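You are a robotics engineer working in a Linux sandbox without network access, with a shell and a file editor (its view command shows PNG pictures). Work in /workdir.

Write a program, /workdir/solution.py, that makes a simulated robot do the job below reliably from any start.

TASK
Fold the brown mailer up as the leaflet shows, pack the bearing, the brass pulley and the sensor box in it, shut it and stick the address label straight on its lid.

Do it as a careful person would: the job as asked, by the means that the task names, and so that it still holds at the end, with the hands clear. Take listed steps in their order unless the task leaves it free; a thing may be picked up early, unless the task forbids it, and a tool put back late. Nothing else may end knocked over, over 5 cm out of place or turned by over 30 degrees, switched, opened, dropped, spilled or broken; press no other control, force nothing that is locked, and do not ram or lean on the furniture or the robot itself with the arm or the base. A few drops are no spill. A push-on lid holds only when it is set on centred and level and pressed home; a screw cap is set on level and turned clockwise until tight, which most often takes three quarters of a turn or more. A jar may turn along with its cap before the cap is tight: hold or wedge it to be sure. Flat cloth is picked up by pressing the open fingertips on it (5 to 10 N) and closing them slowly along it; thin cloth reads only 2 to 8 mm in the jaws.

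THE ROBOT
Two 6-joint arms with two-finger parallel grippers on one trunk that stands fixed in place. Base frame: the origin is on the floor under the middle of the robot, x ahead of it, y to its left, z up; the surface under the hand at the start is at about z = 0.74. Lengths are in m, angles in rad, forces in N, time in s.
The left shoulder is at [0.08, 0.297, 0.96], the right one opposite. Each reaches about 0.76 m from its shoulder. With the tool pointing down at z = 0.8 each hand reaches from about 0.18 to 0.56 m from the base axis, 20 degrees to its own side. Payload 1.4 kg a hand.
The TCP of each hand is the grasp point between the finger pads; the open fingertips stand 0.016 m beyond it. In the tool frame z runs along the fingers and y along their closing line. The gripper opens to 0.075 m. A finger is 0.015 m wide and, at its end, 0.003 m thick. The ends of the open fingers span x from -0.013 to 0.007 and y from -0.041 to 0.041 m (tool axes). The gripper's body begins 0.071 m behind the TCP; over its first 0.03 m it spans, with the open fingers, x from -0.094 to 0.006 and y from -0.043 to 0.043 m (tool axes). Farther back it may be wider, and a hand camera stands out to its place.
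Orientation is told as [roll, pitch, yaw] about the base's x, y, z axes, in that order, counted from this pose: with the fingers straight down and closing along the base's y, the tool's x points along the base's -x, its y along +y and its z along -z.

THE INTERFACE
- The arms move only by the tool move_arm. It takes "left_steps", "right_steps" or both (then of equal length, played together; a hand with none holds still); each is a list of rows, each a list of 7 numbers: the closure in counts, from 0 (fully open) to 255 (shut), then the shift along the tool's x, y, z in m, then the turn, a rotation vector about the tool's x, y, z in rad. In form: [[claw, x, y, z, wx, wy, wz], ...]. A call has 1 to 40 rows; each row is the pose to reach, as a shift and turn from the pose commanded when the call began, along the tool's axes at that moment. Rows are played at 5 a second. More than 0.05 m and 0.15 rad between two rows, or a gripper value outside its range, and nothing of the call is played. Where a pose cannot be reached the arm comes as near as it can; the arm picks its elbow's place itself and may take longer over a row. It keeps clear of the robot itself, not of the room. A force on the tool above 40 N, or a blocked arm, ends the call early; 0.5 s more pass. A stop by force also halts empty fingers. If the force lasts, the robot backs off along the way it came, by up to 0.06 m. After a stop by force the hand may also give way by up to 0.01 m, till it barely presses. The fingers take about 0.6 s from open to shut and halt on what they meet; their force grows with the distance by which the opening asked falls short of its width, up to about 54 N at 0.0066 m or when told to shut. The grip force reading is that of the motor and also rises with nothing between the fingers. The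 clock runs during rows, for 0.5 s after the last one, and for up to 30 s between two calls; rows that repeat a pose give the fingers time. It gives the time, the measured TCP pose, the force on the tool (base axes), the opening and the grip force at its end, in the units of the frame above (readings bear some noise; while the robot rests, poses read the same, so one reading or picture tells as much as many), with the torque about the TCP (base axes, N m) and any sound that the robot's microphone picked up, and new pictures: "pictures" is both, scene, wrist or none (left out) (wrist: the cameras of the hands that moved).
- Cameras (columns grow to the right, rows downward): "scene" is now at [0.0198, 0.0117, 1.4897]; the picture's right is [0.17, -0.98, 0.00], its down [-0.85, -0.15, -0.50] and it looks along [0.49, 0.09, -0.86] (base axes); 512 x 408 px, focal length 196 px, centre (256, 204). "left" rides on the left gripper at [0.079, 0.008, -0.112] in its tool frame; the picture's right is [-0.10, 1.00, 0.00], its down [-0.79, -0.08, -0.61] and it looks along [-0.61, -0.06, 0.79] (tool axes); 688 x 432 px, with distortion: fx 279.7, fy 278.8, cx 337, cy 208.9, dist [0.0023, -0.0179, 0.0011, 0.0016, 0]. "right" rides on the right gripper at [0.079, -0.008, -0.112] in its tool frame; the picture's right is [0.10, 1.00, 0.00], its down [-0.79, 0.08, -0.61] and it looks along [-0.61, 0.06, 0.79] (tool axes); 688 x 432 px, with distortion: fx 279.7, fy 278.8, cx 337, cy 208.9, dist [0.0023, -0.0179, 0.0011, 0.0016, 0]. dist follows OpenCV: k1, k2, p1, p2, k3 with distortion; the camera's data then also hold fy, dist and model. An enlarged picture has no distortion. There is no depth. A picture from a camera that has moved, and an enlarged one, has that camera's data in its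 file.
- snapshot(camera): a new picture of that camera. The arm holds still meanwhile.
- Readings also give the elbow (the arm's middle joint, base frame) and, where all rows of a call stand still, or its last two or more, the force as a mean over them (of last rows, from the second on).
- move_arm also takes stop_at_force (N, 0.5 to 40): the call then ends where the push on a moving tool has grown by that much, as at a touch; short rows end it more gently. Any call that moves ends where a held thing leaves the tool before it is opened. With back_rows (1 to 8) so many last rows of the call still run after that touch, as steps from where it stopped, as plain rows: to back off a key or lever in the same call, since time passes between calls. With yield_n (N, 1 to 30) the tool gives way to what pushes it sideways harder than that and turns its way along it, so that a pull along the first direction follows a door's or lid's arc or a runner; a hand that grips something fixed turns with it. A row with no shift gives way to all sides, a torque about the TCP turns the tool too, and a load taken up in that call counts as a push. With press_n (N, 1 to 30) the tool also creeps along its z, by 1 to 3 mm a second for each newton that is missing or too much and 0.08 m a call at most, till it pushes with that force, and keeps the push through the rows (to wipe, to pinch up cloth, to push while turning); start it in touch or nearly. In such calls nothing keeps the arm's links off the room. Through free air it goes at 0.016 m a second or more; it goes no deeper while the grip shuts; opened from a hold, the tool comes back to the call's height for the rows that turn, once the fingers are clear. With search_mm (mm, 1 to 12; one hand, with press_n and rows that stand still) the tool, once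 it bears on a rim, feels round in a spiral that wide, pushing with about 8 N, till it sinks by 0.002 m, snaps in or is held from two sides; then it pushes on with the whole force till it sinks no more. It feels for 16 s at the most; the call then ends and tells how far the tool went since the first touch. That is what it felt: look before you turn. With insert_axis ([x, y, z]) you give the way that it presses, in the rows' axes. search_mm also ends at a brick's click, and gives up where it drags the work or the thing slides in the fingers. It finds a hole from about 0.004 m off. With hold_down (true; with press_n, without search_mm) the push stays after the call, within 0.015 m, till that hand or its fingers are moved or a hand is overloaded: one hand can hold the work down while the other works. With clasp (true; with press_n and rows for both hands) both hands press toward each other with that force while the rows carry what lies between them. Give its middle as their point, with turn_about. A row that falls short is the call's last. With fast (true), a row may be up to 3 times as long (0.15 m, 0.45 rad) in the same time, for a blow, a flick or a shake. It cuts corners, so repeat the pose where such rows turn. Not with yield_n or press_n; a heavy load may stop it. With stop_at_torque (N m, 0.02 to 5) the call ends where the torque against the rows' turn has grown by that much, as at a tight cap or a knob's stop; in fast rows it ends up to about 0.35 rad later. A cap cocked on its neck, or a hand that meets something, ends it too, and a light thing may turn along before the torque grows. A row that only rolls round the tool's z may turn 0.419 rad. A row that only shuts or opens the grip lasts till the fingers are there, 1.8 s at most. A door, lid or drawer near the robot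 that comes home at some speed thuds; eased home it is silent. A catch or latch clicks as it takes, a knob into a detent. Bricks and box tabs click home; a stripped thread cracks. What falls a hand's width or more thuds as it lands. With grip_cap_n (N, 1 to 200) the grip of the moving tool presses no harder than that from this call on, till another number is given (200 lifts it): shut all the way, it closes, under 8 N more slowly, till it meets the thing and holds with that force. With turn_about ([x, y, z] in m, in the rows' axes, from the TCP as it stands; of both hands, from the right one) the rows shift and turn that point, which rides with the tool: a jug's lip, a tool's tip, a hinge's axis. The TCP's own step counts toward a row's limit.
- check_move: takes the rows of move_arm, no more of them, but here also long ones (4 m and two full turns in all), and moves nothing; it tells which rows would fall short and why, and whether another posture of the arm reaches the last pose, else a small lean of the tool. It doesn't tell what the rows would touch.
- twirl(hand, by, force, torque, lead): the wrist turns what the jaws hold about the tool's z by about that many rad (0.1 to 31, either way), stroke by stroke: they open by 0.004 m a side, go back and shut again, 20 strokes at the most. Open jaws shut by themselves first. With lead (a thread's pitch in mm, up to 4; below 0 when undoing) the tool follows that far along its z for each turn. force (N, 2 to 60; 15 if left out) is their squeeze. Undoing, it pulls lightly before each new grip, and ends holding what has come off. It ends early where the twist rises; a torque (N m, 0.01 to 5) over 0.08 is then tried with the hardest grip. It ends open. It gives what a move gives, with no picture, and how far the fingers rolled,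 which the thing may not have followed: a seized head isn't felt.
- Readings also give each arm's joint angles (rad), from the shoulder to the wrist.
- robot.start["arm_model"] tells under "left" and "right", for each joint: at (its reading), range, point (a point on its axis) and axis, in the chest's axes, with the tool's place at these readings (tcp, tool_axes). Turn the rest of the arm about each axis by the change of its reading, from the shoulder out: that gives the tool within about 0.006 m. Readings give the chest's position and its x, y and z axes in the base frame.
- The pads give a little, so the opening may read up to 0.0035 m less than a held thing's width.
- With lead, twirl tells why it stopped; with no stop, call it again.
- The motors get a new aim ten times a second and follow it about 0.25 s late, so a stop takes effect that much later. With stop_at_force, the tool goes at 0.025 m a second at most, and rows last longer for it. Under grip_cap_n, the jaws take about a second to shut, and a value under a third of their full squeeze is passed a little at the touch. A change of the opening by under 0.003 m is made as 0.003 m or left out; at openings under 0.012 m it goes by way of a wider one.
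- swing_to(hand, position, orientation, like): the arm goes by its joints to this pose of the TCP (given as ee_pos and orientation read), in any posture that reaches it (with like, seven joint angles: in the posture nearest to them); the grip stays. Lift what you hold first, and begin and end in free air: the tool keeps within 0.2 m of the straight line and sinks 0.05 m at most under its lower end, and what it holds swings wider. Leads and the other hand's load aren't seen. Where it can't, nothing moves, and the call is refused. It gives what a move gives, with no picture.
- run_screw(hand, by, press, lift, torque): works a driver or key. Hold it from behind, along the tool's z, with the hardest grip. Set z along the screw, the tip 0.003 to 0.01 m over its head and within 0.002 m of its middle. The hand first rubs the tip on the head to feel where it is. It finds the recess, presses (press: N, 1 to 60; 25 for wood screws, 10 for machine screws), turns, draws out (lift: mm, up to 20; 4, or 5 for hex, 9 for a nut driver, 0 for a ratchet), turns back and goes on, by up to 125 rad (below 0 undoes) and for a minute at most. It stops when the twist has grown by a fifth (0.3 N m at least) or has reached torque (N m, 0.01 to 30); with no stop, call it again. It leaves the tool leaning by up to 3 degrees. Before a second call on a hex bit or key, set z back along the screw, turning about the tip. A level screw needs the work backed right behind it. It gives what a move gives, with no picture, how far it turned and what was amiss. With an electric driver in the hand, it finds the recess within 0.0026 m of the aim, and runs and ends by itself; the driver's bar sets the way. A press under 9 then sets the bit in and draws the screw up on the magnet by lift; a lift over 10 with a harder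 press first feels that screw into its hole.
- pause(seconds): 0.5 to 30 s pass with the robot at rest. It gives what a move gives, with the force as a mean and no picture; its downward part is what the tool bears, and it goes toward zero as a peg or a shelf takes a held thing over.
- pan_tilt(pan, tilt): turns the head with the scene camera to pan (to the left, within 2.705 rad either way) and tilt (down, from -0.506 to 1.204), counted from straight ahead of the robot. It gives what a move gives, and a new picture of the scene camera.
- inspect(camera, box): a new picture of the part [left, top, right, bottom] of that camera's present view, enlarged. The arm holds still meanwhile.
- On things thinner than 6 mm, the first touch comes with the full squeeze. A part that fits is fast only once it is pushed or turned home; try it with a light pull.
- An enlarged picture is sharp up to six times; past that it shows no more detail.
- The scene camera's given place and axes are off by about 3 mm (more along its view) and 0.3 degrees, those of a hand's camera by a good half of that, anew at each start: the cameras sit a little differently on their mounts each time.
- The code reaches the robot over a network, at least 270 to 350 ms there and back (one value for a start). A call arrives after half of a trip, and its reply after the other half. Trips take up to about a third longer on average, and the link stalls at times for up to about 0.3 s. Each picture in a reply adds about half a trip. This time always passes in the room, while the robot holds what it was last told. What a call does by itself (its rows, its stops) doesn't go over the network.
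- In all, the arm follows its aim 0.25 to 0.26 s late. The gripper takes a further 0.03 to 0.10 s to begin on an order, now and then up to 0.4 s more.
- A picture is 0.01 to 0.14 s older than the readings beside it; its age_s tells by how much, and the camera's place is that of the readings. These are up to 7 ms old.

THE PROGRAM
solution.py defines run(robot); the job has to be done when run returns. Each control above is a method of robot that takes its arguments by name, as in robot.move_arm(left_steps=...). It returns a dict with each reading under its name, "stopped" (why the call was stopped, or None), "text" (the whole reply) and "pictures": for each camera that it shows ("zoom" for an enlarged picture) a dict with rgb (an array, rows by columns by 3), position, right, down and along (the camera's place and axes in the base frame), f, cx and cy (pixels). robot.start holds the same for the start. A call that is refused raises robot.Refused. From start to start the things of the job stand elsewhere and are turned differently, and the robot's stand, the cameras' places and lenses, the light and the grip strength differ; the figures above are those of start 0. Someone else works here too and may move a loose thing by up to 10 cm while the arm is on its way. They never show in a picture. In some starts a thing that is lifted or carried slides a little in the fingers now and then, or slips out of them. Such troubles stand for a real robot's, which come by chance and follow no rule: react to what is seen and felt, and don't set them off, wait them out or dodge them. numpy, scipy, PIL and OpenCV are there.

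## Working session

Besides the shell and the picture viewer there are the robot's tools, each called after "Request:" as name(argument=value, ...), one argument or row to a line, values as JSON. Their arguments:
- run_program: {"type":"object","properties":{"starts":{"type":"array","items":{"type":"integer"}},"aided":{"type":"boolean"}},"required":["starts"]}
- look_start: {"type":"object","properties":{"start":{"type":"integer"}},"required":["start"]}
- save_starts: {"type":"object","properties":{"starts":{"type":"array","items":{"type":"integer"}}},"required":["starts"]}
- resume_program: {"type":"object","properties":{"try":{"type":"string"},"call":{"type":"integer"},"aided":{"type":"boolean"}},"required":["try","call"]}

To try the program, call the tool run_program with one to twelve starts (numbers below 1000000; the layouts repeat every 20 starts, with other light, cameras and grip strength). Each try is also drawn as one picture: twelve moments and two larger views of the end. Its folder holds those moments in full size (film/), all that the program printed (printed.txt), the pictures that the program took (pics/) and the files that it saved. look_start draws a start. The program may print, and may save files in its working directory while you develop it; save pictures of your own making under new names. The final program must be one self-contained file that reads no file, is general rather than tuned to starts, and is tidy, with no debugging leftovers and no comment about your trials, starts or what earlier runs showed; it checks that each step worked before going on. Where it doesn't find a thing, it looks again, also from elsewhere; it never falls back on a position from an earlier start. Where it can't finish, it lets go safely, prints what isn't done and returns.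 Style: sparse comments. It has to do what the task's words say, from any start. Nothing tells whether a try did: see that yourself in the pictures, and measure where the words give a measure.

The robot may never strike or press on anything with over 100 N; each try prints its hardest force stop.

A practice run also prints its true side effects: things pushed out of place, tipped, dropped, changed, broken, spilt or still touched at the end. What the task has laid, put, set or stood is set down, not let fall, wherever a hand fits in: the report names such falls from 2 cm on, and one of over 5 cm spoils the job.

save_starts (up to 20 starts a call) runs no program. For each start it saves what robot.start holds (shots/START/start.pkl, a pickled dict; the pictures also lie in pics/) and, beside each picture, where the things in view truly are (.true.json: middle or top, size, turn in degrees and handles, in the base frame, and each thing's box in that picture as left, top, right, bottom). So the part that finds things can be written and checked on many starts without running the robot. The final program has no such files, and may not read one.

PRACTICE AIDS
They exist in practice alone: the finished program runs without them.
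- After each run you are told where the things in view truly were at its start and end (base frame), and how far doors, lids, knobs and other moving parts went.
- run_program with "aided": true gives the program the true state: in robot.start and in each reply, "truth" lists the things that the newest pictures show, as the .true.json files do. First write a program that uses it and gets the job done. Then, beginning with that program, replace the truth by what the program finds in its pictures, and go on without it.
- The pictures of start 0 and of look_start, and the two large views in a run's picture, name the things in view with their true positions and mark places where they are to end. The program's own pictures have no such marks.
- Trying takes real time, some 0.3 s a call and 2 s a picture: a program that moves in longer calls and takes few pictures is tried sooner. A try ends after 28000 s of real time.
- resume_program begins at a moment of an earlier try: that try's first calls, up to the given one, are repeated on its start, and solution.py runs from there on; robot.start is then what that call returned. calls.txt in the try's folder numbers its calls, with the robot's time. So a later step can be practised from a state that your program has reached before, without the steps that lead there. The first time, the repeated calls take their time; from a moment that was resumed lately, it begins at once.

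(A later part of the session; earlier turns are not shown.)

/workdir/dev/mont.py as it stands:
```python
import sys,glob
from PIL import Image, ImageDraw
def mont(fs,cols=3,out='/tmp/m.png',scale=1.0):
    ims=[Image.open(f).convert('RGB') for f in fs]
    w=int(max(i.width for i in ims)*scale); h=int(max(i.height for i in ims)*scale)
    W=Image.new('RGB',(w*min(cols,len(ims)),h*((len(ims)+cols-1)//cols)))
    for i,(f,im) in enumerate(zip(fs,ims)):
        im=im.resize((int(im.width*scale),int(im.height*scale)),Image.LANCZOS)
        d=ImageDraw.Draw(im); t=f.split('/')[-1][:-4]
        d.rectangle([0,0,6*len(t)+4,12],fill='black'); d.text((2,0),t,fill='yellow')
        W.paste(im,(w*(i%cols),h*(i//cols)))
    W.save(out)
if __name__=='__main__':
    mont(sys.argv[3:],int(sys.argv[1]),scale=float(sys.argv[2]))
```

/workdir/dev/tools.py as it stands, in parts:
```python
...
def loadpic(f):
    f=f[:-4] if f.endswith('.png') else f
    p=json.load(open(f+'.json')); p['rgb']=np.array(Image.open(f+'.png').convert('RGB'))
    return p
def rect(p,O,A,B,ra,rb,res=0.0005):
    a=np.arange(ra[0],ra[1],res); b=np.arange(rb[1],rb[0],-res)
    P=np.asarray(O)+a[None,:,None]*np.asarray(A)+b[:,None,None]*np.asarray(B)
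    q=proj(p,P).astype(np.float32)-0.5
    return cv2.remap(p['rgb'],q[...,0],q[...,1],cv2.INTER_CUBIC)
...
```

View /workdir/start0/pics/000_scene.png

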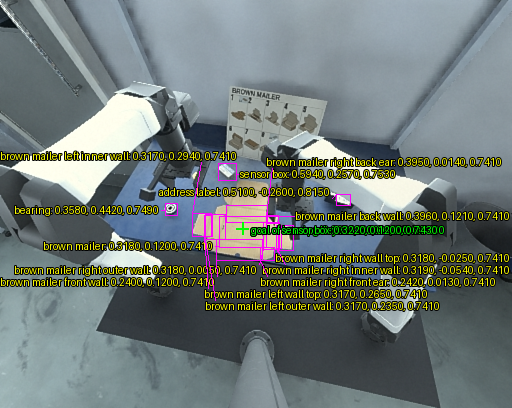

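```bash
cd /workdir; ls shots/0 shots/0/pics pics runs/016_start4/pics runs/020_start4; cat shots/0/pics/*scene*.true.json | head -c 5000; cat dev/tools.py; cat dev/vis0.py | head -80
```

```text
pics:

runs/016_start4/pics:
000_left.json
000_left.png
000_right.json
000_right.png
000_scene.json
000_scene.png
001_scene.json
001_scene.png
002_left.json
002_left.png
002_right.json
002_right.png
003_left.json
003_left.png
003_right.json
003_right.png
005_left.json
005_left.png
005_right.json
005_right.png
015_scene.json
015_scene.png
016_zoom.json
016_zoom.png
018_zoom.json
018_zoom.png
027_zoom.json
027_zoom.png
029_zoom.json
029_zoom.png
037_zoom.json
037_zoom.png
039_zoom.json
039_zoom.png
045_zoom.json
045_zoom.png
048_zoom.json
048_zoom.png
050_zoom.json
050_zoom.png
053_zoom.json
053_zoom.png
055_zoom.json
055_zoom.png
058_zoom.json
058_zoom.png
060_zoom.json
060_zoom.png
063_zoom.json
063_zoom.png
066_zoom.json
066_zoom.png
069_scene.json
069_scene.png

runs/020_start4:
calls.txt
film
film.png
log.txt
pics
printed.txt
solution.py

shots/0:
pics
start.pkl

shots/0/pics:
000_left.json
000_left.png
000_left.true.json
000_right.json
000_right.png
000_right.true.json
000_scene.json
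000_scene.png
000_scene.true.json
{"time_s": 0.0, "things": [{"name": "brown mailer", "centre": [0.318, 0.12, 0.741], "size": [0.176, 0.103, 0.003], "yaw": -90.0, "tilt": 0, "foot_top_z": [0.74, 0.743], "box": [219, 216, 266, 247]}, {"name": "bearing", "centre": [0.358, 0.442, 0.749], "size": [0.047, 0.047, 0.018], "yaw": 113.0, "tilt": 0, "foot_top_z": [0.74, 0.758], "box": [165, 203, 177, 215]}, {"name": "brown mailer inside", "top": [0.322, 0.12, 0.743], "size": [0.132, 0.076], "yaw": -90.0}, {"name": "brass pulley", "centre": [0.543, 0.385, 0.753], "size": [0.042, 0.042, 0.026], "yaw": -2.0, "tilt": 0, "foot_top_z": [0.74, 0.766]}, {"name": "sensor box", "centre": [0.594, 0.257, 0.753], "size": [0.078, 0.044, 0.026], "yaw": -125.0, "tilt": 0, "foot_top_z": [0.74, 0.766], "box": [218, 163, 236, 180]}, {"name": "address label", "centre": [0.51, -0.26, 0.815], "size": [0.052, 0.078, 0.0], "yaw": -101.0, "tilt": 0, "foot_top_z": [0.815, 0.816], "box": [336, 194, 350, 205]}, {"name": "brown mailer right wall top", "centre": [0.318, -0.025, 0.741], "moves": "turns", "axis": [-1.0, -0.01, 0.0], "pivot": [0.318, -0.021, 0.741], "now": -0.0, "shut_open": [90.0, 0.0], "box": [276, 225, 281, 248]}, {"name": "brown mailer right inner wall", "centre": [0.319, -0.054, 0.741], "handles": [[0.319, -0.072, 0.741]], "moves": "turns", "axis": [-1.0, -0.01, 0.0], "pivot": [0.318, -0.028, 0.741], "now": -0.0, "shut_open": [90.0, 0.0], "box": [278, 225, 293, 250]}, {"name": "brown mailer right outer wall", "centre": [0.318, 0.005, 0.741], "moves": "turns", "axis": [-1.0, -0.01, 0.0], "pivot": [0.318, 0.032, 0.741], "now": -0.0, "shut_open": [90.0, 0.0], "box": [263, 222, 279, 249]}, {"name": "brown mailer right front ear", "centre": [0.242, 0.013, 0.741], "handles": [[0.246, -0.004, 0.741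]], "moves": "turns", "axis": [-1.0, -0.01, 0.0], "pivot": [0.239, 0.035, 0.741], "now": -0.0, "shut_open": [90.0, 0.0], "box": [260, 247, 274, 260]}, {"name": "brown mailer right back ear", "centre": [0.395, 0.014, 0.741], "handles": [[0.391, -0.004, 0.741]], "moves": "turns", "axis": [-1.0, -0.01, 0.0], "pivot": [0.397, 0.036, 0.741], "now": 0.0, "shut_open": [90.0, 0.0], "box": [266, 215, 278, 223]}, {"name": "brown mailer front wall", "centre": [0.24, 0.12, 0.741], "moves": "turns", "axis": [-0.01, 1.0, 0.0], "pivot": [0.266, 0.12, 0.741], "now": 0.0, "shut_open": [90.0, 0.0], "box": [216, 239, 262, 260]}, {"name": "brown mailer left wall top", "centre": [0.317, 0.265, 0.741], "moves": "turns", "axis": [1.0, 0.01, 0.0], "pivot": [0.317, 0.262, 0.741], "now": -0.0, "shut_open": [90.0, 0.0], "box": [204, 215, 212, 236]}, {"name": "brown mailer left inner wall", "centre": [0.317, 0.294, 0.741], "handles": [[0.316, 0.313, 0.741]], "moves": "turns", "axis": [1.0, 0.01, 0.0], "pivot": [0.317, 0.268, 0.741], "now": -0.0, "shut_open": [90.0, 0.0], "box": [192, 213, 211, 236]}, {"name": "brown mailer left outer wall", "centre": [0.317, 0.235, 0.741], "moves": "turns", "axis": [1.0, 0.01, 0.0], "pivot": [0.317, 0.209, 0.741], "now": -0.0, "shut_open": [90.0, 0.0], "box": [205, 214, 225, 239]}, {"name": "brown mailer back wall", "centre": [0.396, 0.121, 0.741], "moves": "turns", "axis": [0.01, -1.0, 0.0], "pivot": [0.369, 0.121, 0.741], "now": -0.0, "shut_open": [90.0, 0.0], "box": [226, 205, 267, 222]}]}import json,sys,glob
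sys.path.insert(0,'/workdir/dev')
from base import *
from PIL import Image
def loadpic(f):
    f=f[:-4] if f.endswith('.png') else f
    p=json.load(open(f+'.json')); p['rgb']=np.array(Image.open(f+'.png').convert('RGB'))
    return p
def rect(p,O,A,B,ra,rb,res=0.0005):
    a=np.arange(ra[0],ra[1],res); b=np.arange(rb[1],rb[0],-res)
    P=np.asarray(O)+a[None,:,None]*np.asarray(A)+b[:,None,None]*np.asarray(B)
    q=proj(p,P).astype(np.float32)-0.5
    return cv2.remap(p['rgb'],q[...,0],q[...,1],cv2.INTER_CUBIC)
def grid(im,ra,rb,res,step=0.01):
    im=im.copy(); ov=im.copy()
    for a in np.arange(np.ceil(ra[0]/step-1e-6)*step,ra[1],step):
        x=int(round((a-ra[0])/res)); cv2.line(ov,(x,0),(x,im.shape[0]),(255,255,0) if abs(a)<1e-6 else (0,255,255),1)
    for b in np.arange(np.ceil(rb[0]/step-1e-6)*step,rb[1],step):
        y=int(round((rb[1]-b)/res)); cv2.line(ov,(0,y),(im.shape[1],y),(255,255,0) if abs(b)<1e-6 else (0,255,255),1)
    im=cv2.addWeighted(im,0.75,ov,0.25,0)
    for a in np.arange(np.ceil(ra[0]/step/2-1e-6)*step*2,ra[1],step*2):
        cv2.putText(im,'%d'%round(a*1000),(int((a-ra[0])/res)-10,10),0,0.35,(255,255,0))
    for b in np.arange(np.ceil(rb[0]/step/2-1e-6)*step*2,rb[1],step*2):
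        cv2.putText(im,'%d'%round(b*1000),(0,int((rb[1]-b)/res)+4),0,0.35,(255,255,0))
    return im
HALF=[(0,-95),(7.5,-98.5),(11.5,-105.7),(86,-105.7),(86,-103.6),(107.5,-102.3),(133.3,-87.5),(133.3,-59.5),(129.5,-55.2),(130,-53.7),(143,-53.7),(143,-49.5),(200.5,-46.2),(200.5,-11),(200.5,11),(200.5,46.2),(143,49.3),(143,53.5),(130,53.5),(129.5,55.2),(133.3,59.5),(133.3,87.5),(107.5,102),(86,103.3),(80.5,107.5),(92.8,112.9),(100.8,119.5),(110.5,131.5),(122,150.9),(122,183),(79,199),(78.3,205.3),(73,206.5),(73,231),(71.2,239.5),(65.7,247.4),(58,251.7),(50,253.2),(0,253.2)]
OUT=np.array(HALF+[(-u,v) for u,v in HALF[-2:0:-1]])/1000
def outline(step=0.006):
    P=[];N=[]
    for a,b in zip(OUT,np.roll(OUT,-1,0)):
        L=np.linalg.norm(b-a)
        if L<0.009 or (abs(a[0])>0.2 and abs(a[1])<0.012 and abs(b[1])<0.012): continue
        t=(b-a)/L; n=max(1,int(L/step))
        for k in range(n): P.append(a+t*(0.003+(L-0.006)*(k+0.5)/n)); N.append([t[1],-t[0]])
    P=np.array(P);N=np.array(N)
    return np.c_[P,np.full(len(P),0.0024)],np.c_[N,np.zeros(len(P))]
def campose(p): return np.array(p['position']),Rot.from_matrix(np.column_stack([p['right'],p['down'],p['along']])).as_matrix()
def pix(p,X):
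    z=np.maximum(X[...,2],1e-3); x=X[...,0]/z; y=X[...,1]/z
    if p.get('dist') is not None:
        k1,k2,p1,p2,k3=p['dist']; r=np.minimum(x*x+y*y,2.6); g=1+r*(k1+r*(k2+r*k3))
        x,y=x*g+2*p1*x*y+p2*(r+2*x*x),y*g+p1*(r+2*y*y)+2*p2*x*y
    return np.stack([p['cx']+p['f']*x-0.5,p['cy']+p.get('fy',p['f'])*y-0.5],-1)
def sample(im,q):
    q=q.astype(np.float32)
    return cv2.remap(im,q[...,0].reshape(q.shape[0],-1),q[...,1].reshape(q.shape[0],-1),cv2.INTER_LINEAR,borderMode=cv2.BORDER_CONSTANT,borderValue=0).reshape(q.shape[:-1])
def brown(p):
    im=cv2.GaussianBlur(p['rgb'].astype(np.float32),(0,0),0.7)
    return np.clip((im[...,0]-im[...,2])/(im[...,0]+im[...,2]+40)*8,-1,1)
def fitcam(p,B,BR,show=None):
    P,N=outline(); P=B+P@BR.T; N=N@BR.T
    c,R=campose(p); im=brown(p)
    def geo(c,R):
        q=pix(p,(P-c)@R); n=pix(p,(P+N*1e-3-c)@R)-q; t=pix(p,(P+np.cross(N,[0,0,1])*1e-3-c)@R)-q
        m=np.stack([t[:,1],-t[:,0]],1); m/=np.linalg.norm(m,axis=1)[:,None]+1e-9
        return q,m*np.sign((m*n).sum(1))[:,None]
    best=(-1e9,)
    for a in np.arange(-7,7.1,1):
        for b in np.arange(-7,7.1,1):
          for g in (-3,0,3):
            Q=R@rv(np.radians([a,b,g])); q,n=geo(c,Q)
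            s=(sample(im,q-5*n)-sample(im,q+5*n)).sum()
            if s>best[0]: best=(s,Q)
    R=best[1]
    for w in (12,10,8,6,4,3,3):
        q,n=geo(c,R); d=np.arange(-w-2,w+2.01,0.5)
        s=sample(im,q[:,None]+n[:,None]*d[None,:,None])
        g=s[:,:-8]-s[:,8:]; g2=np.maximum(s[:,2:-6]-s[:,6:-2],0)
        k=(g+g2).argmax(1); i=np.arange(len(k)); dd=d[4:-4]
        ok=(s[i,k]>0.15)&(s[i,k+8]<-0.15)&(q[:,0]>w+3)&(q[:,1]>w+3)&(q[:,0]<im.shape[1]-w-3)&(q[:,1]<im.shape[0]-w-3)
        wt=g2**2*(abs(dd[None]-dd[k][:,None])<=2); e=(wt*dd).sum(1)/(wt.sum(1)+1e-9)
        tgt=q+n*e[:,None]
        for it in range(3):
            f=lambda x:((pix(p,(P-c-x[:3])@(rv(x[3:])@R))-tgt)*n).sum(1)[ok]
            r=f(np.zeros(6)); J=np.stack([(f(np.eye(6)[j]*1e-5)-r)/1e-5 for j in range(6)],1)
            W=1/(1+(r/(w/5))**2); H=J.T@(J*W[:,None])+np.diag([1e3]*3+[10]*3)
            x=-np.linalg.solve(H,J.T@(W*r)); c=c+x[:3]; R=rv(x[3:])@R
    if show is not None:
        o=p['rgb'].copy(); q,n=geo(c,R)
        for a,k in zip(q,ok):
            if abs(a).max()<2000: cv2.circle(o,(int(round(a[0])),int(round(a[1]))),1,(255,0,0) if k else (0,255,0),-1)
        show.append(o)
    return c,R,ok.sum(),np.median(abs(r)) if len(r) else 9,np.linalg.inv(H)
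```

```bash
cd /workdir; cat dev/base.py | head -40; cat > dev/lay.py <<'E'
import json,sys,pickle
sys.path.insert(0,'dev')
from tools import *
tiles=[]
for s in range(20):
    T={}
    for c in ('scene','left','right'):
        for t in json.load(open(f'shots/{s}/pics/000_{c}.true.json'))['things']: T.setdefault(t['name'],t)
    p=loadpic(f'shots/{s}/pics/000_scene')
    res=0.003
    im=rect(p,[0,0,0.74],[0,-1,0],[1,0,0],(-0.66,0.66),(0.1,0.9),res)
    def px(x,y): return (int((-y+0.66)/res),int((0.9-x)/res))
    m=T['brown mailer']; a=np.radians(m['yaw']); R=np.array([[np.cos(a),-np.sin(a)],[np.sin(a),np.cos(a)]])
    P=OUT@R.T+m['centre'][:2]
    cv2.polylines(im,[np.array([px(*q) for q in P])],True,(255,255,0),1)
    row=[s,m['centre'][:2],m['yaw']]
    for n,c in (('bearing',(255,0,0)),('brass pulley',(0,255,0)),('sensor box',(0,255,255)),('address label',(255,0,255))):
        if n in T:
            cv2.circle(im,px(*T[n]['centre'][:2]),8,c,1); row+=[n[:3],T[n]['centre'][:2]]+([T[n]['yaw']] if n[0] in 'sa' else [])
    for sy in (-.3,.3): cv2.circle(im,px(0.06,sy),int(0.465/res),(255,255,255),1)
    cv2.putText(im,str(s),(5,20),0,0.7,(255,255,0),2)
    print(*row)
    tiles.append(im)
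M=np.vstack([np.hstack(tiles[i:i+4]) for i in range(0,20,4)])
Image.fromarray(M).save('/tmp/lay.png')
E
python3 dev/lay.py; ls runs/002_start1/pics runs/003_start0/pics | head -40
```

```text
import numpy as np, cv2, pickle
from scipy.spatial.transform import Rotation as Rot
R0=np.diag([-1.,1,-1])
def ori2R(o): return Rot.from_euler('xyz',o).as_matrix()@R0
def R2ori(R): return Rot.from_matrix(R@R0).as_euler('xyz')
def rv(v): return Rot.from_rotvec(v).as_matrix()
def logR(R): return Rot.from_matrix(R).as_rotvec()
def unit(v):
    v=np.asarray(v,float); return v/np.linalg.norm(v)
def frame(z,y):
    z=unit(z); y=np.asarray(y,float); y=unit(y-z*(y@z)); return np.column_stack([np.cross(y,z),y,z])
def proj(p,P):
    d=np.asarray(P,float)-p['position']
    z=d@np.array(p['along'])
    return np.stack([p['cx']+p['f']*(d@np.array(p['right']))/z,p['cy']+p.get('fy',p['f'])*(d@np.array(p['down']))/z],-1)
def zoom_at(robot,p,P,half,cam='scene'):
    c=proj(p,P); h,w=p['rgb'].shape[:2]
    a=half; b=half*h/w
    c[0]=np.clip(c[0],a,w-a); c[1]=np.clip(c[1],b,h-b)
    return robot.inspect(camera=cam,box=[int(c[0]-a),int(c[1]-b),int(c[0]+a),int(c[1]+b)])
SHOULDER={'left':np.array([0.06,0.3,0.96]),'right':np.array([0.06,-0.3,0.96])}
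LIM=np.array([[-2.58,3.02],[-1.536,2.059],[0.035,3.054],[-1.536,1.536],[-1.536,1.536],[-2.059,2.059]])
def ik(h,p,R):
    w=np.asarray(p)+R@[-0.044,0,-0.1663]-SHOULDER[h]
    az=np.arctan2(w[1],w[0]); f=np.array([np.cos(az),np.sin(az),0]); n=np.array([-f[1],f[0],0])
    z=R[:,2]; phi=np.arctan2(z@f,z[2])%(2*np.pi); b=np.arcsin(np.clip(z@n,-1,1))
    e=-np.cos(phi)*f+np.sin(phi)*np.array([0,0,1.])
    r=np.arctan2(R[:,1]@e,-R[:,0]@e)
    a=np.array([w@f-0.02-0.074*np.sin(phi),w[2]-0.074*np.cos(phi)]); D=np.linalg.norm(a)
    c=(D*D-0.264**2-0.2522**2)/(2*0.264*0.2522)
    el=np.arccos(np.clip(c,-1,1))
    q2=np.arctan2(a[0],a[1])-np.arctan2(0.2522*np.sin(el),0.264+0.2522*np.cos(el))
    q4=el+0.2402
    q=np.array([-az if h=='left' else az,q2,q4,phi-q2-q4,b,r])
    m=min(np.min(np.minimum(q-LIM[:,0],LIM[:,1]-q)),(0.5162-D)*8)
    return q,m
runs/002_start1/pics:
000_left.json
000_left.png
000_right.json
000_right.png
000_scene.json
000_scene.png

runs/003_start0/pics:
000_left.json
000_left.png
000_right.json
000_right.png
000_scene.json
000_scene.png
003_scene.json
003_scene.png
004_zoom.json
004_zoom.png
005_zoom.json
005_zoom.png
006_zoom.json
006_zoom.png
007_zoom.json
007_zoom.png
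008_zoom.json
008_zoom.png
009_zoom.json
009_zoom.pngTraceback (most recent call last):
  File "/workdir/dev/lay.py", line 14, in <module>
    P=OUT@R.T+m['centre'][:2]
      ^^^
NameError: name 'OUT' is not defined
```

View /tmp/lay.png

```text
The path /tmp/lay.png does not exist. Please provide a valid path.
```

```bash
cd /workdir; sed -i 's/^from tools import \*/from tools import *\nfrom vis0 import OUT/' dev/lay.py; tail -5 dev/vis0.py; python3 dev/lay.py
```

```text
        o=p['rgb'].copy(); q,n=geo(c,R)
        for a,k in zip(q,ok):
            if abs(a).max()<2000: cv2.circle(o,(int(round(a[0])),int(round(a[1]))),1,(255,0,0) if k else (0,255,0),-1)
        show.append(o)
    return c,R,ok.sum(),np.median(abs(r)) if len(r) else 9,np.linalg.inv(H)Traceback (most recent call last):
  File "/workdir/dev/lay.py", line 4, in <module>
    from vis0 import OUT
  File "/workdir/dev/vis0.py", line 2, in <module>
    OUT=np.array(HALF+[(-u,v) for u,v in HALF[-2:0:-1]])/1000
        ^^
NameError: name 'np' is not defined
```

View /tmp/lay.png

```text
The path /tmp/lay.png does not exist. Please provide a valid path.
```

```bash
cd /workdir; python3 dev/mont.py 3 1 runs/003_start0/pics/00[4-9]_zoom.png
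```

```text
(no output)
```

View /tmp/m.png

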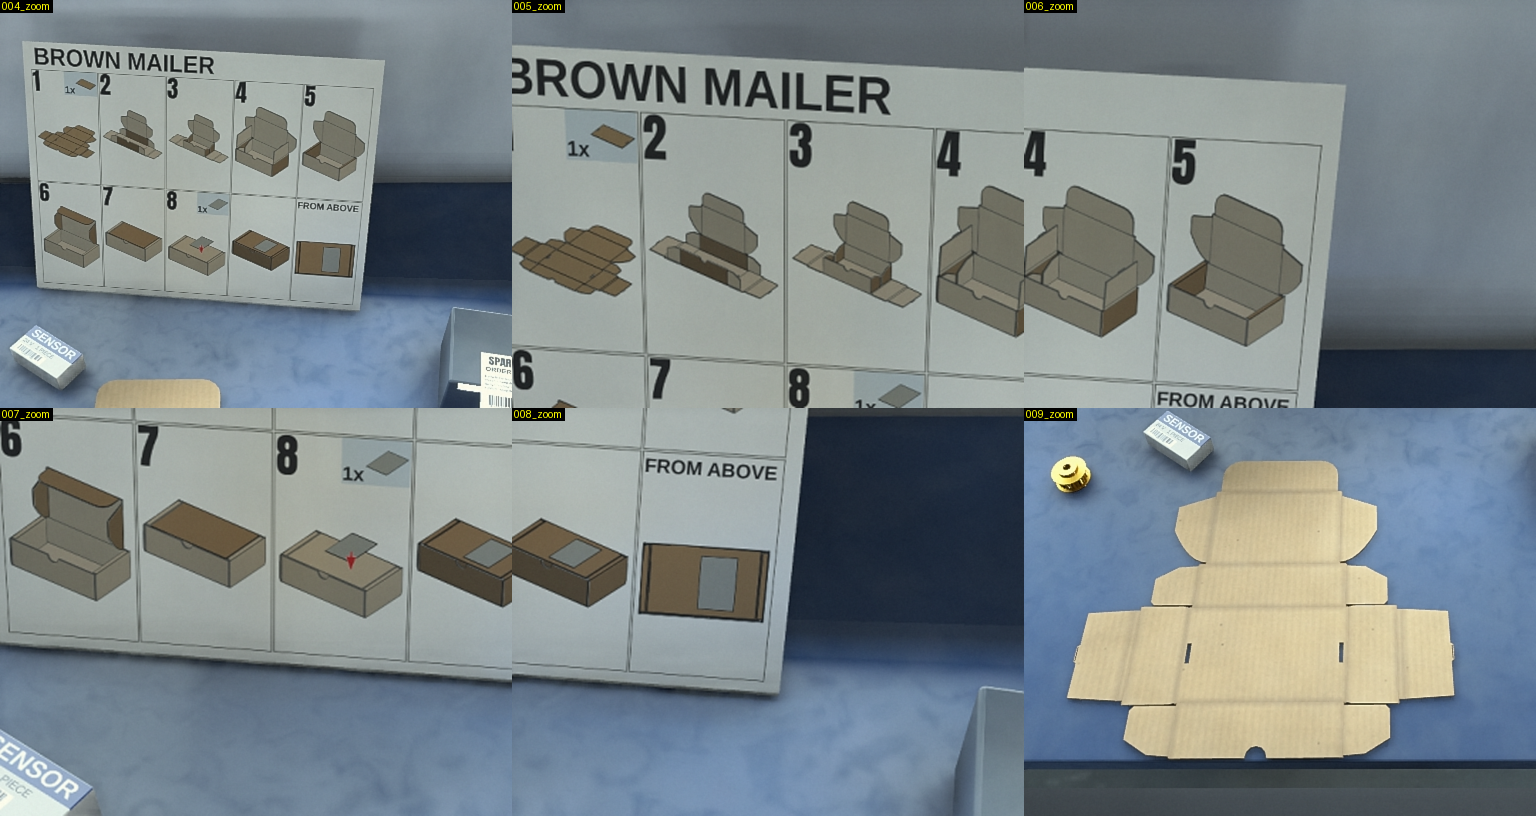

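```bash
cd /workdir; sed -i 's/^from vis0 import OUT/exec(open("dev\/vis0.py").read())/' dev/lay.py; python3 dev/lay.py
```

```text
0 [0.318, 0.12] -90.0 bea [0.358, 0.442] bra [0.543, 0.385] sen [0.594, 0.257] -125.0 add [0.51, -0.26] -101.0
1 [0.371, -0.027] -99.0 bea [0.399, 0.262] bra [0.486, 0.278] sen [0.547, 0.114] 149.0 add [0.46, -0.329] -91.0
2 [0.414, 0.084] 118.0 bea [0.618, 0.146] bra [0.481, 0.24] sen [0.449, 0.342] 84.0 add [0.565, -0.356] -106.0
3 [0.346, 0.071] -114.0 bea [0.549, 0.307] bra [0.403, 0.308] sen [0.528, 0.426] 89.0 add [0.527, -0.271] -124.0
4 [0.414, 0.144] -146.0 bea [0.24, 0.222] bra [0.338, 0.364] sen [0.463, 0.383] -165.0 add [0.395, -0.251] -87.0
5 [0.458, -0.097] -55.0 bea [0.674, 0.143] bra [0.557, 0.192] sen [0.469, 0.202] -81.0 add [0.599, -0.495] -60.0
6 [0.325, -0.153] -30.0 bea [0.208, 0.188] bra [0.488, 0.132] sen [0.344, 0.209] -94.0 add [0.289, -0.435] -121.0
7 [0.345, -0.092] 57.0 bea [0.296, 0.19] bra [0.367, 0.323] sen [0.546, 0.284] 143.0 add [0.501, -0.348] -125.0
8 [0.468, -0.035] -59.0 bea [0.593, 0.189] bra [0.581, 0.311] sen [0.689, 0.276] -101.0 add [0.571, -0.355] -59.0
9 [0.269, -0.191] -70.0 bea [0.401, 0.04] bra [0.376, 0.17] sen [0.233, 0.256] -110.0 add [0.443, -0.44] -113.0
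10 [0.374, 0.086] 124.0 bea [0.56, 0.428] bra [0.284, 0.304] sen [0.511, 0.253] -22.0 add [0.566, -0.249] -115.0
11 [0.337, -0.068] -50.0 bea [0.559, 0.181] bra [0.466, 0.296] sen [0.289, 0.284] -6.0 add [0.537, -0.418] -69.0
12 [0.537, -0.116] 108.0 bea [0.319, 0.286] bra [0.33, 0.053] sen [0.347, 0.17] 17.0 add [0.369, -0.385] -101.0
13 [0.419, 0.065] 71.0 bea [0.544, 0.304] bra [0.537, 0.387] sen [0.458, 0.334] 86.0 add [0.375, -0.265] -124.0
14 [0.405, 0.072] -100.0 bea [0.554, 0.196] bra [0.652, 0.13] sen [0.675, 0.307] -151.0 add [0.631, -0.308] -91.0
15 [0.376, -0.045] -72.0 bea [0.571, 0.165] bra [0.432, 0.278] sen [0.386, 0.443] 29.0 add [0.444, -0.347] -67.0
16 [0.447, 0.128] 160.0 bea [0.312, 0.413] bra [0.397, 0.369] sen [0.495, 0.354] -60.0 add [0.407, -0.206] -123.0
17 [0.459, -0.06] -116.0 bea [0.401, 0.122] bra [0.635, 0.004] sen [0.509, 0.178] -152.0 add [0.421, -0.449] -119.0
18 [0.463, -0.136] -98.0 bea [0.497, 0.151] bra [0.304, 0.092] sen [0.448, 0.278] -25.0 add [0.414, -0.437] -114.0
19 [0.434, -0.057] -99.0 bea [0.551, 0.275] bra [0.432, 0.259] sen [0.557, 0.128] 171.0 add [0.53, -0.34] -106.0
```

View /tmp/lay.png

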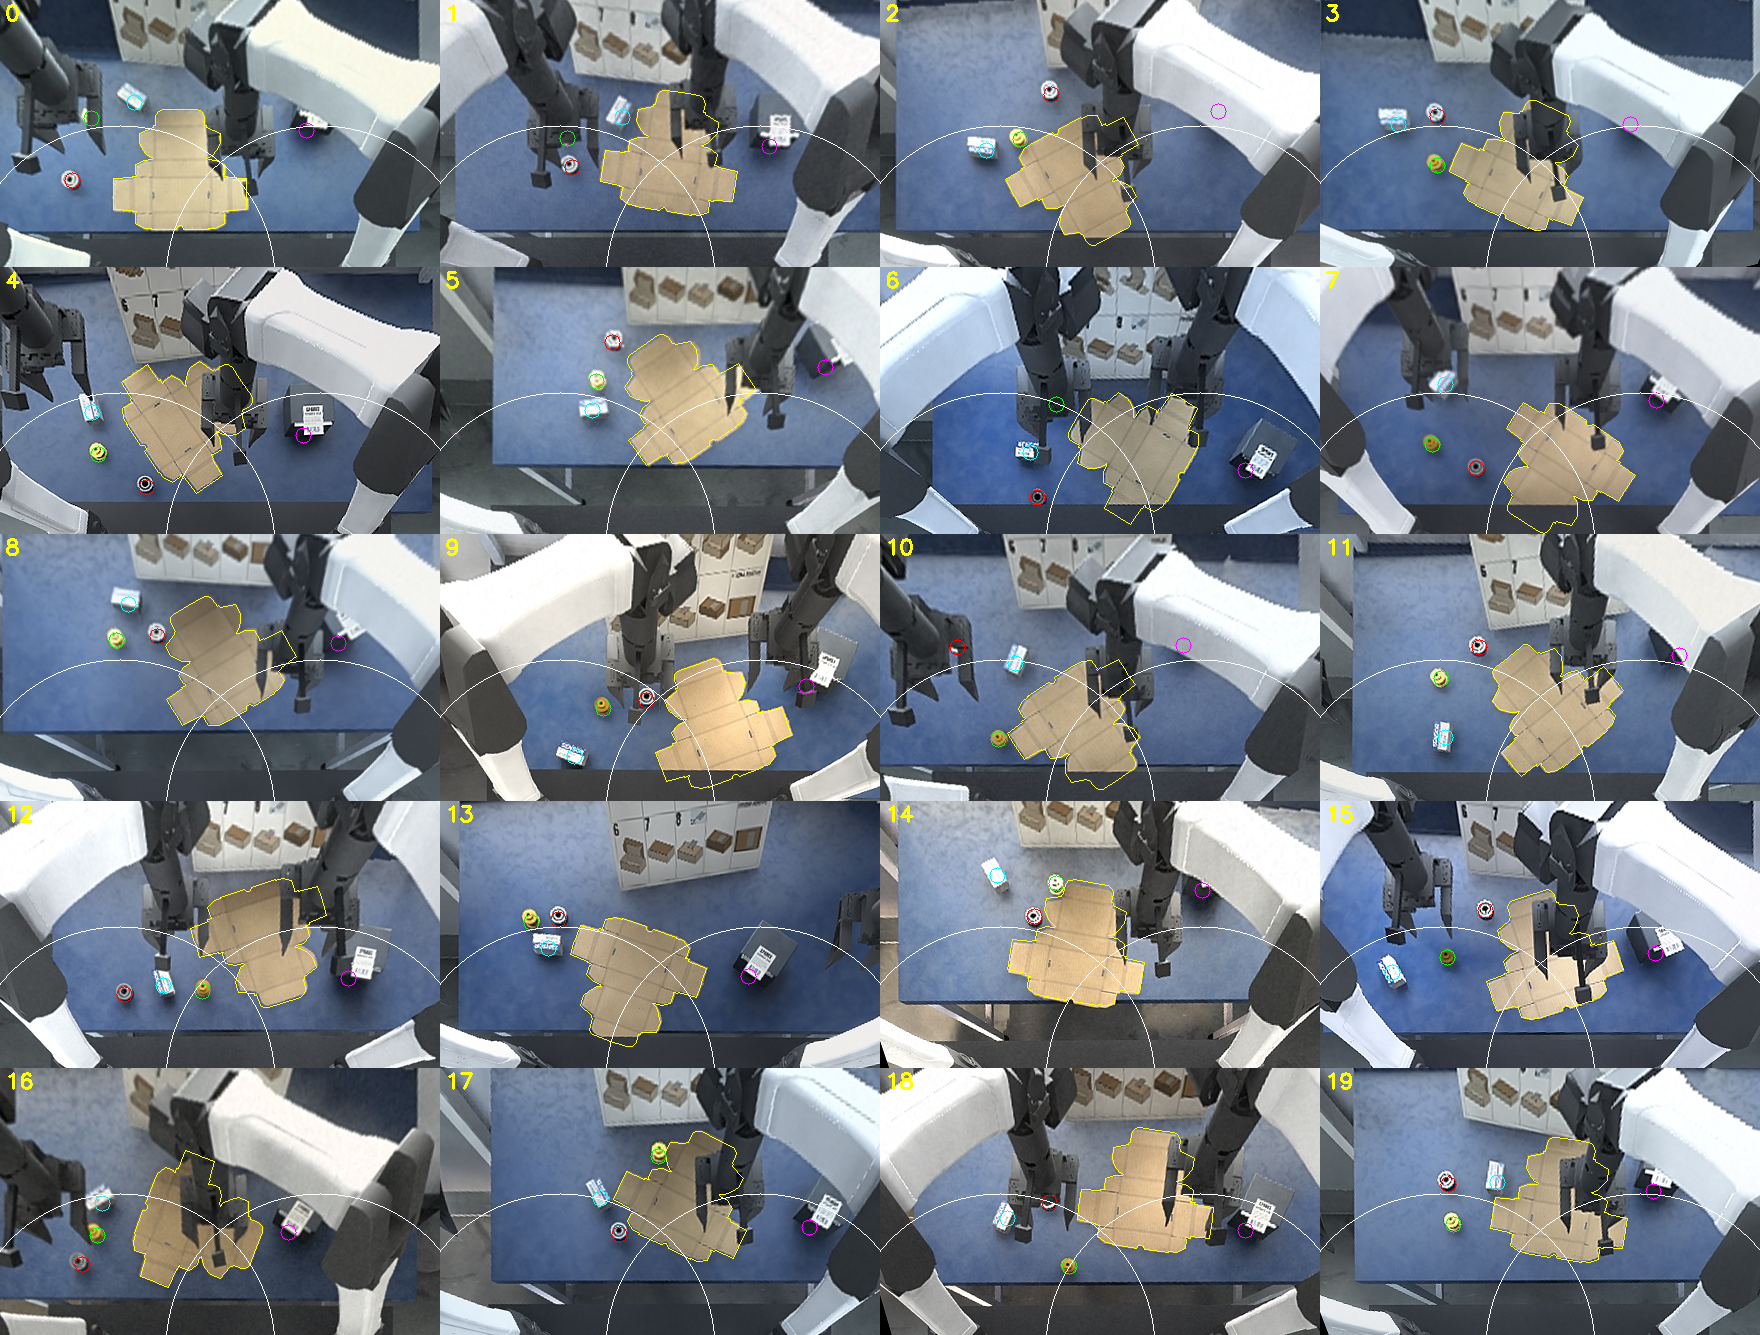

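```bash
cd /workdir; for r in 004 005 006 007; do echo $r; ls runs/${r}_start0/pics | grep png | tr '\n' ' '; echo; done; python3 dev/mont.py 4 0.8 $(ls runs/004_start0/pics/*.png | tail -n +4 | head -8)
```

```text
004
000_left.png 000_right.png 000_scene.png 003_scene.png 004_zoom.png 005_zoom.png 006_zoom.png 007_zoom.png 008_zoom.png 009_zoom.png 010_scene.png 013_zoom.png 017_zoom.png 021_zoom.png 025_zoom.png 028_zoom.png 033_zoom.png 
005
000_left.png 000_right.png 000_scene.png 003_scene.png 019_scene.png 020_zoom.png 026_zoom.png 028_zoom.png 030_zoom.png 033_zoom.png 035_zoom.png 038_zoom.png 
006
000_left.png 000_right.png 000_scene.png 003_scene.png 019_scene.png 020_zoom.png 022_zoom.png 024_zoom.png 027_zoom.png 029_zoom.png 032_zoom.png 
007
000_left.png 000_right.png 000_scene.png 
```

View /tmp/m.png

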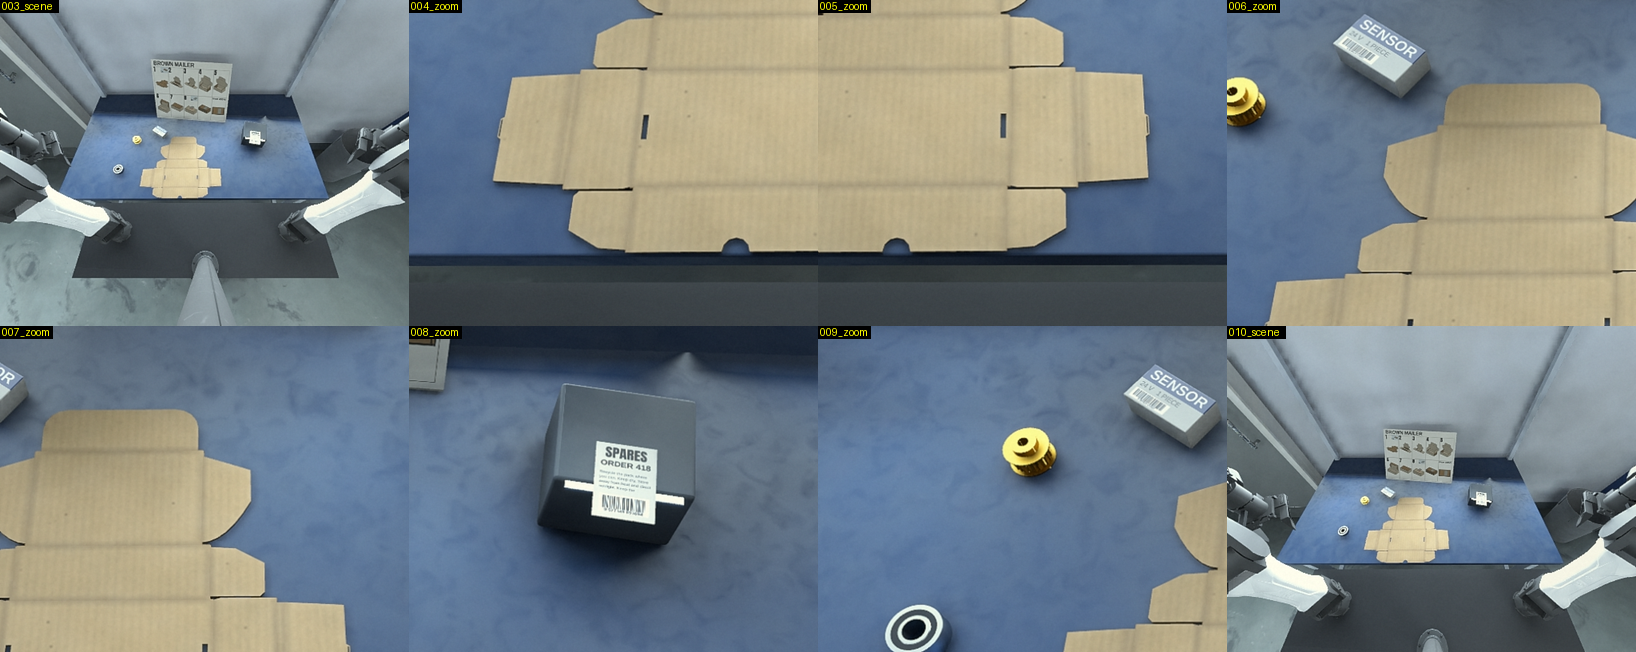

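```bash
cd /workdir; for r in runs/008* runs/009* runs/010* runs/011* runs/012*; do echo $r; ls $r/pics | grep png | tr '\n' ' '; echo; done; python3 dev/mont.py 4 0.8 $(ls runs/008_start0/pics/*zoom.png runs/009_start0/pics/*zoom.png | head -8)
```

```text
runs/008_start0
000_left.png 000_right.png 000_scene.png 004_scene.png 009_scene.png 010_zoom.png 012_zoom.png 016_zoom.png 018_zoom.png 020_zoom.png 023_zoom.png 025_zoom.png 028_zoom.png 030_zoom.png 033_zoom.png 035_zoom.png 038_zoom.png 040_zoom.png 043_zoom.png 045_zoom.png 048_zoom.png 051_zoom.png 
runs/009_start0
000_left.png 000_right.png 000_scene.png 003_scene.png 008_scene.png 009_zoom.png 011_zoom.png 013_zoom.png 016_zoom.png 018_zoom.png 020_zoom.png 023_zoom.png 026_zoom.png 029_zoom.png 031_zoom.png 034_zoom.png 036_zoom.png 039_zoom.png 041_zoom.png 044_zoom.png 046_zoom.png 049_zoom.png 051_zoom.png 054_zoom.png 057_zoom.png 
runs/010_start14
000_left.png 000_right.png 000_scene.png 003_scene.png 008_scene.png 009_zoom.png 012_zoom.png 015_zoom.png 017_zoom.png 019_zoom.png 022_zoom.png 025_zoom.png 027_zoom.png 030_zoom.png 032_zoom.png 035_zoom.png 037_zoom.png 040_zoom.png 042_zoom.png 045_zoom.png 047_zoom.png 050_zoom.png 053_zoom.png 
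runs/011_start14
000_left.png 000_right.png 000_scene.png 003_scene.png 008_scene.png 009_zoom.png 014_zoom.png 016_zoom.png 023_zoom.png 026_zoom.png 035_zoom.png 038_zoom.png 051_zoom.png 053_zoom.png 067_zoom.png 069_zoom.png 072_zoom.png 
runs/012_start14
000_left.png 000_right.png 000_scene.png 003_scene.png 010_scene.png 011_zoom.png 013_zoom.png 020_zoom.png 023_zoom.png 032_zoom.png 035_zoom.png 046_zoom.png 048_zoom.png 051_zoom.png 
```

View /tmp/m.png

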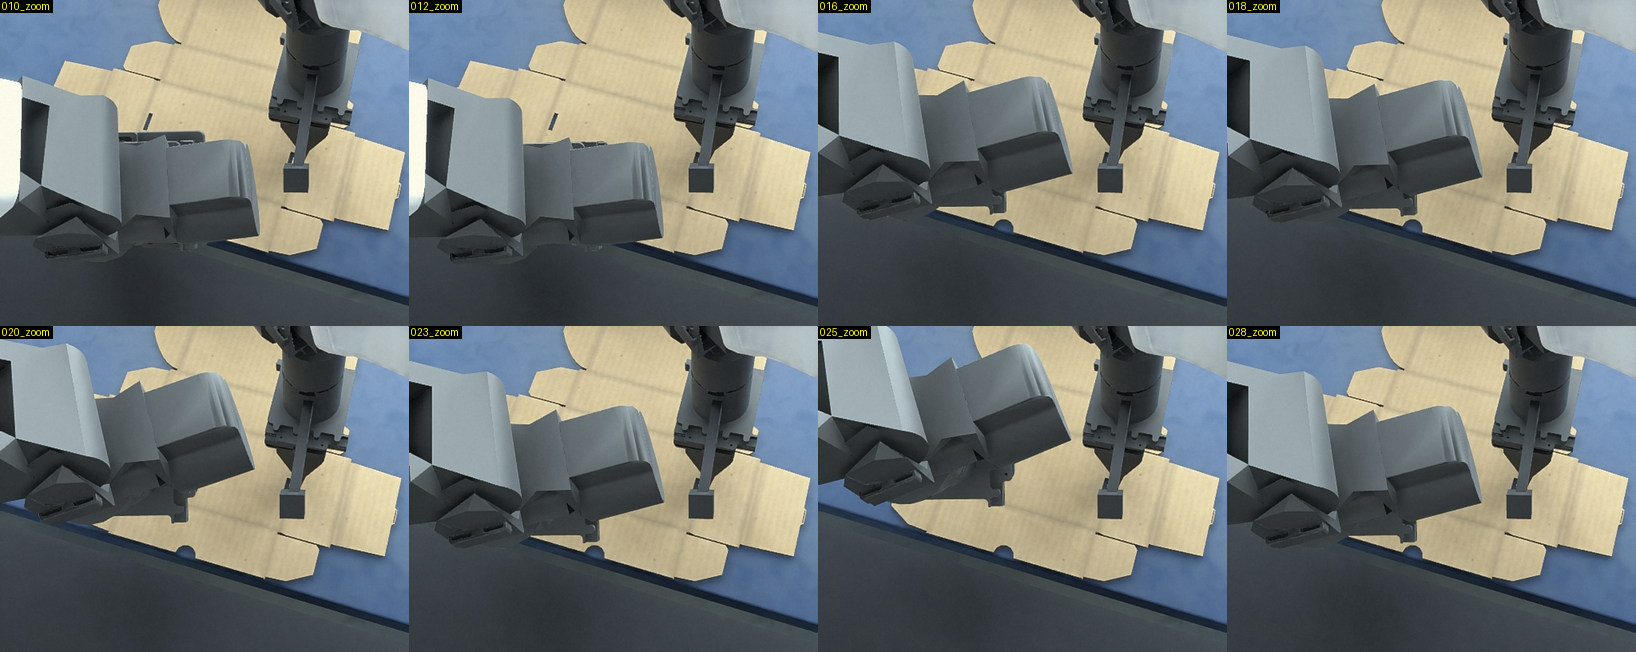

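```bash
cd /workdir; python3 dev/mont.py 3 1 runs/004_start0/pics/0{13,17,21,25,28,33}_zoom.png; grep -n -i "inspect\|swing" runs/004_start0/calls.txt | cut -c1-200 | tail -14
```

```text
8:8 8.0 s inspect
9:9 8.5 s inspect
11:11 12.2 s swing_to
13:13 13.6 s inspect
14:14 15.3 s swing_to
16:16 16.8 s inspect
17:17 18.9 s swing_to
19:19 20.3 s inspect
20:20 22.7 s swing_to
22:22 24.6 s inspect
23:23 26.4 s swing_to
25:25 27.8 s inspect
26:26 30.0 s swing_to
28:28 31.4 s inspect
```

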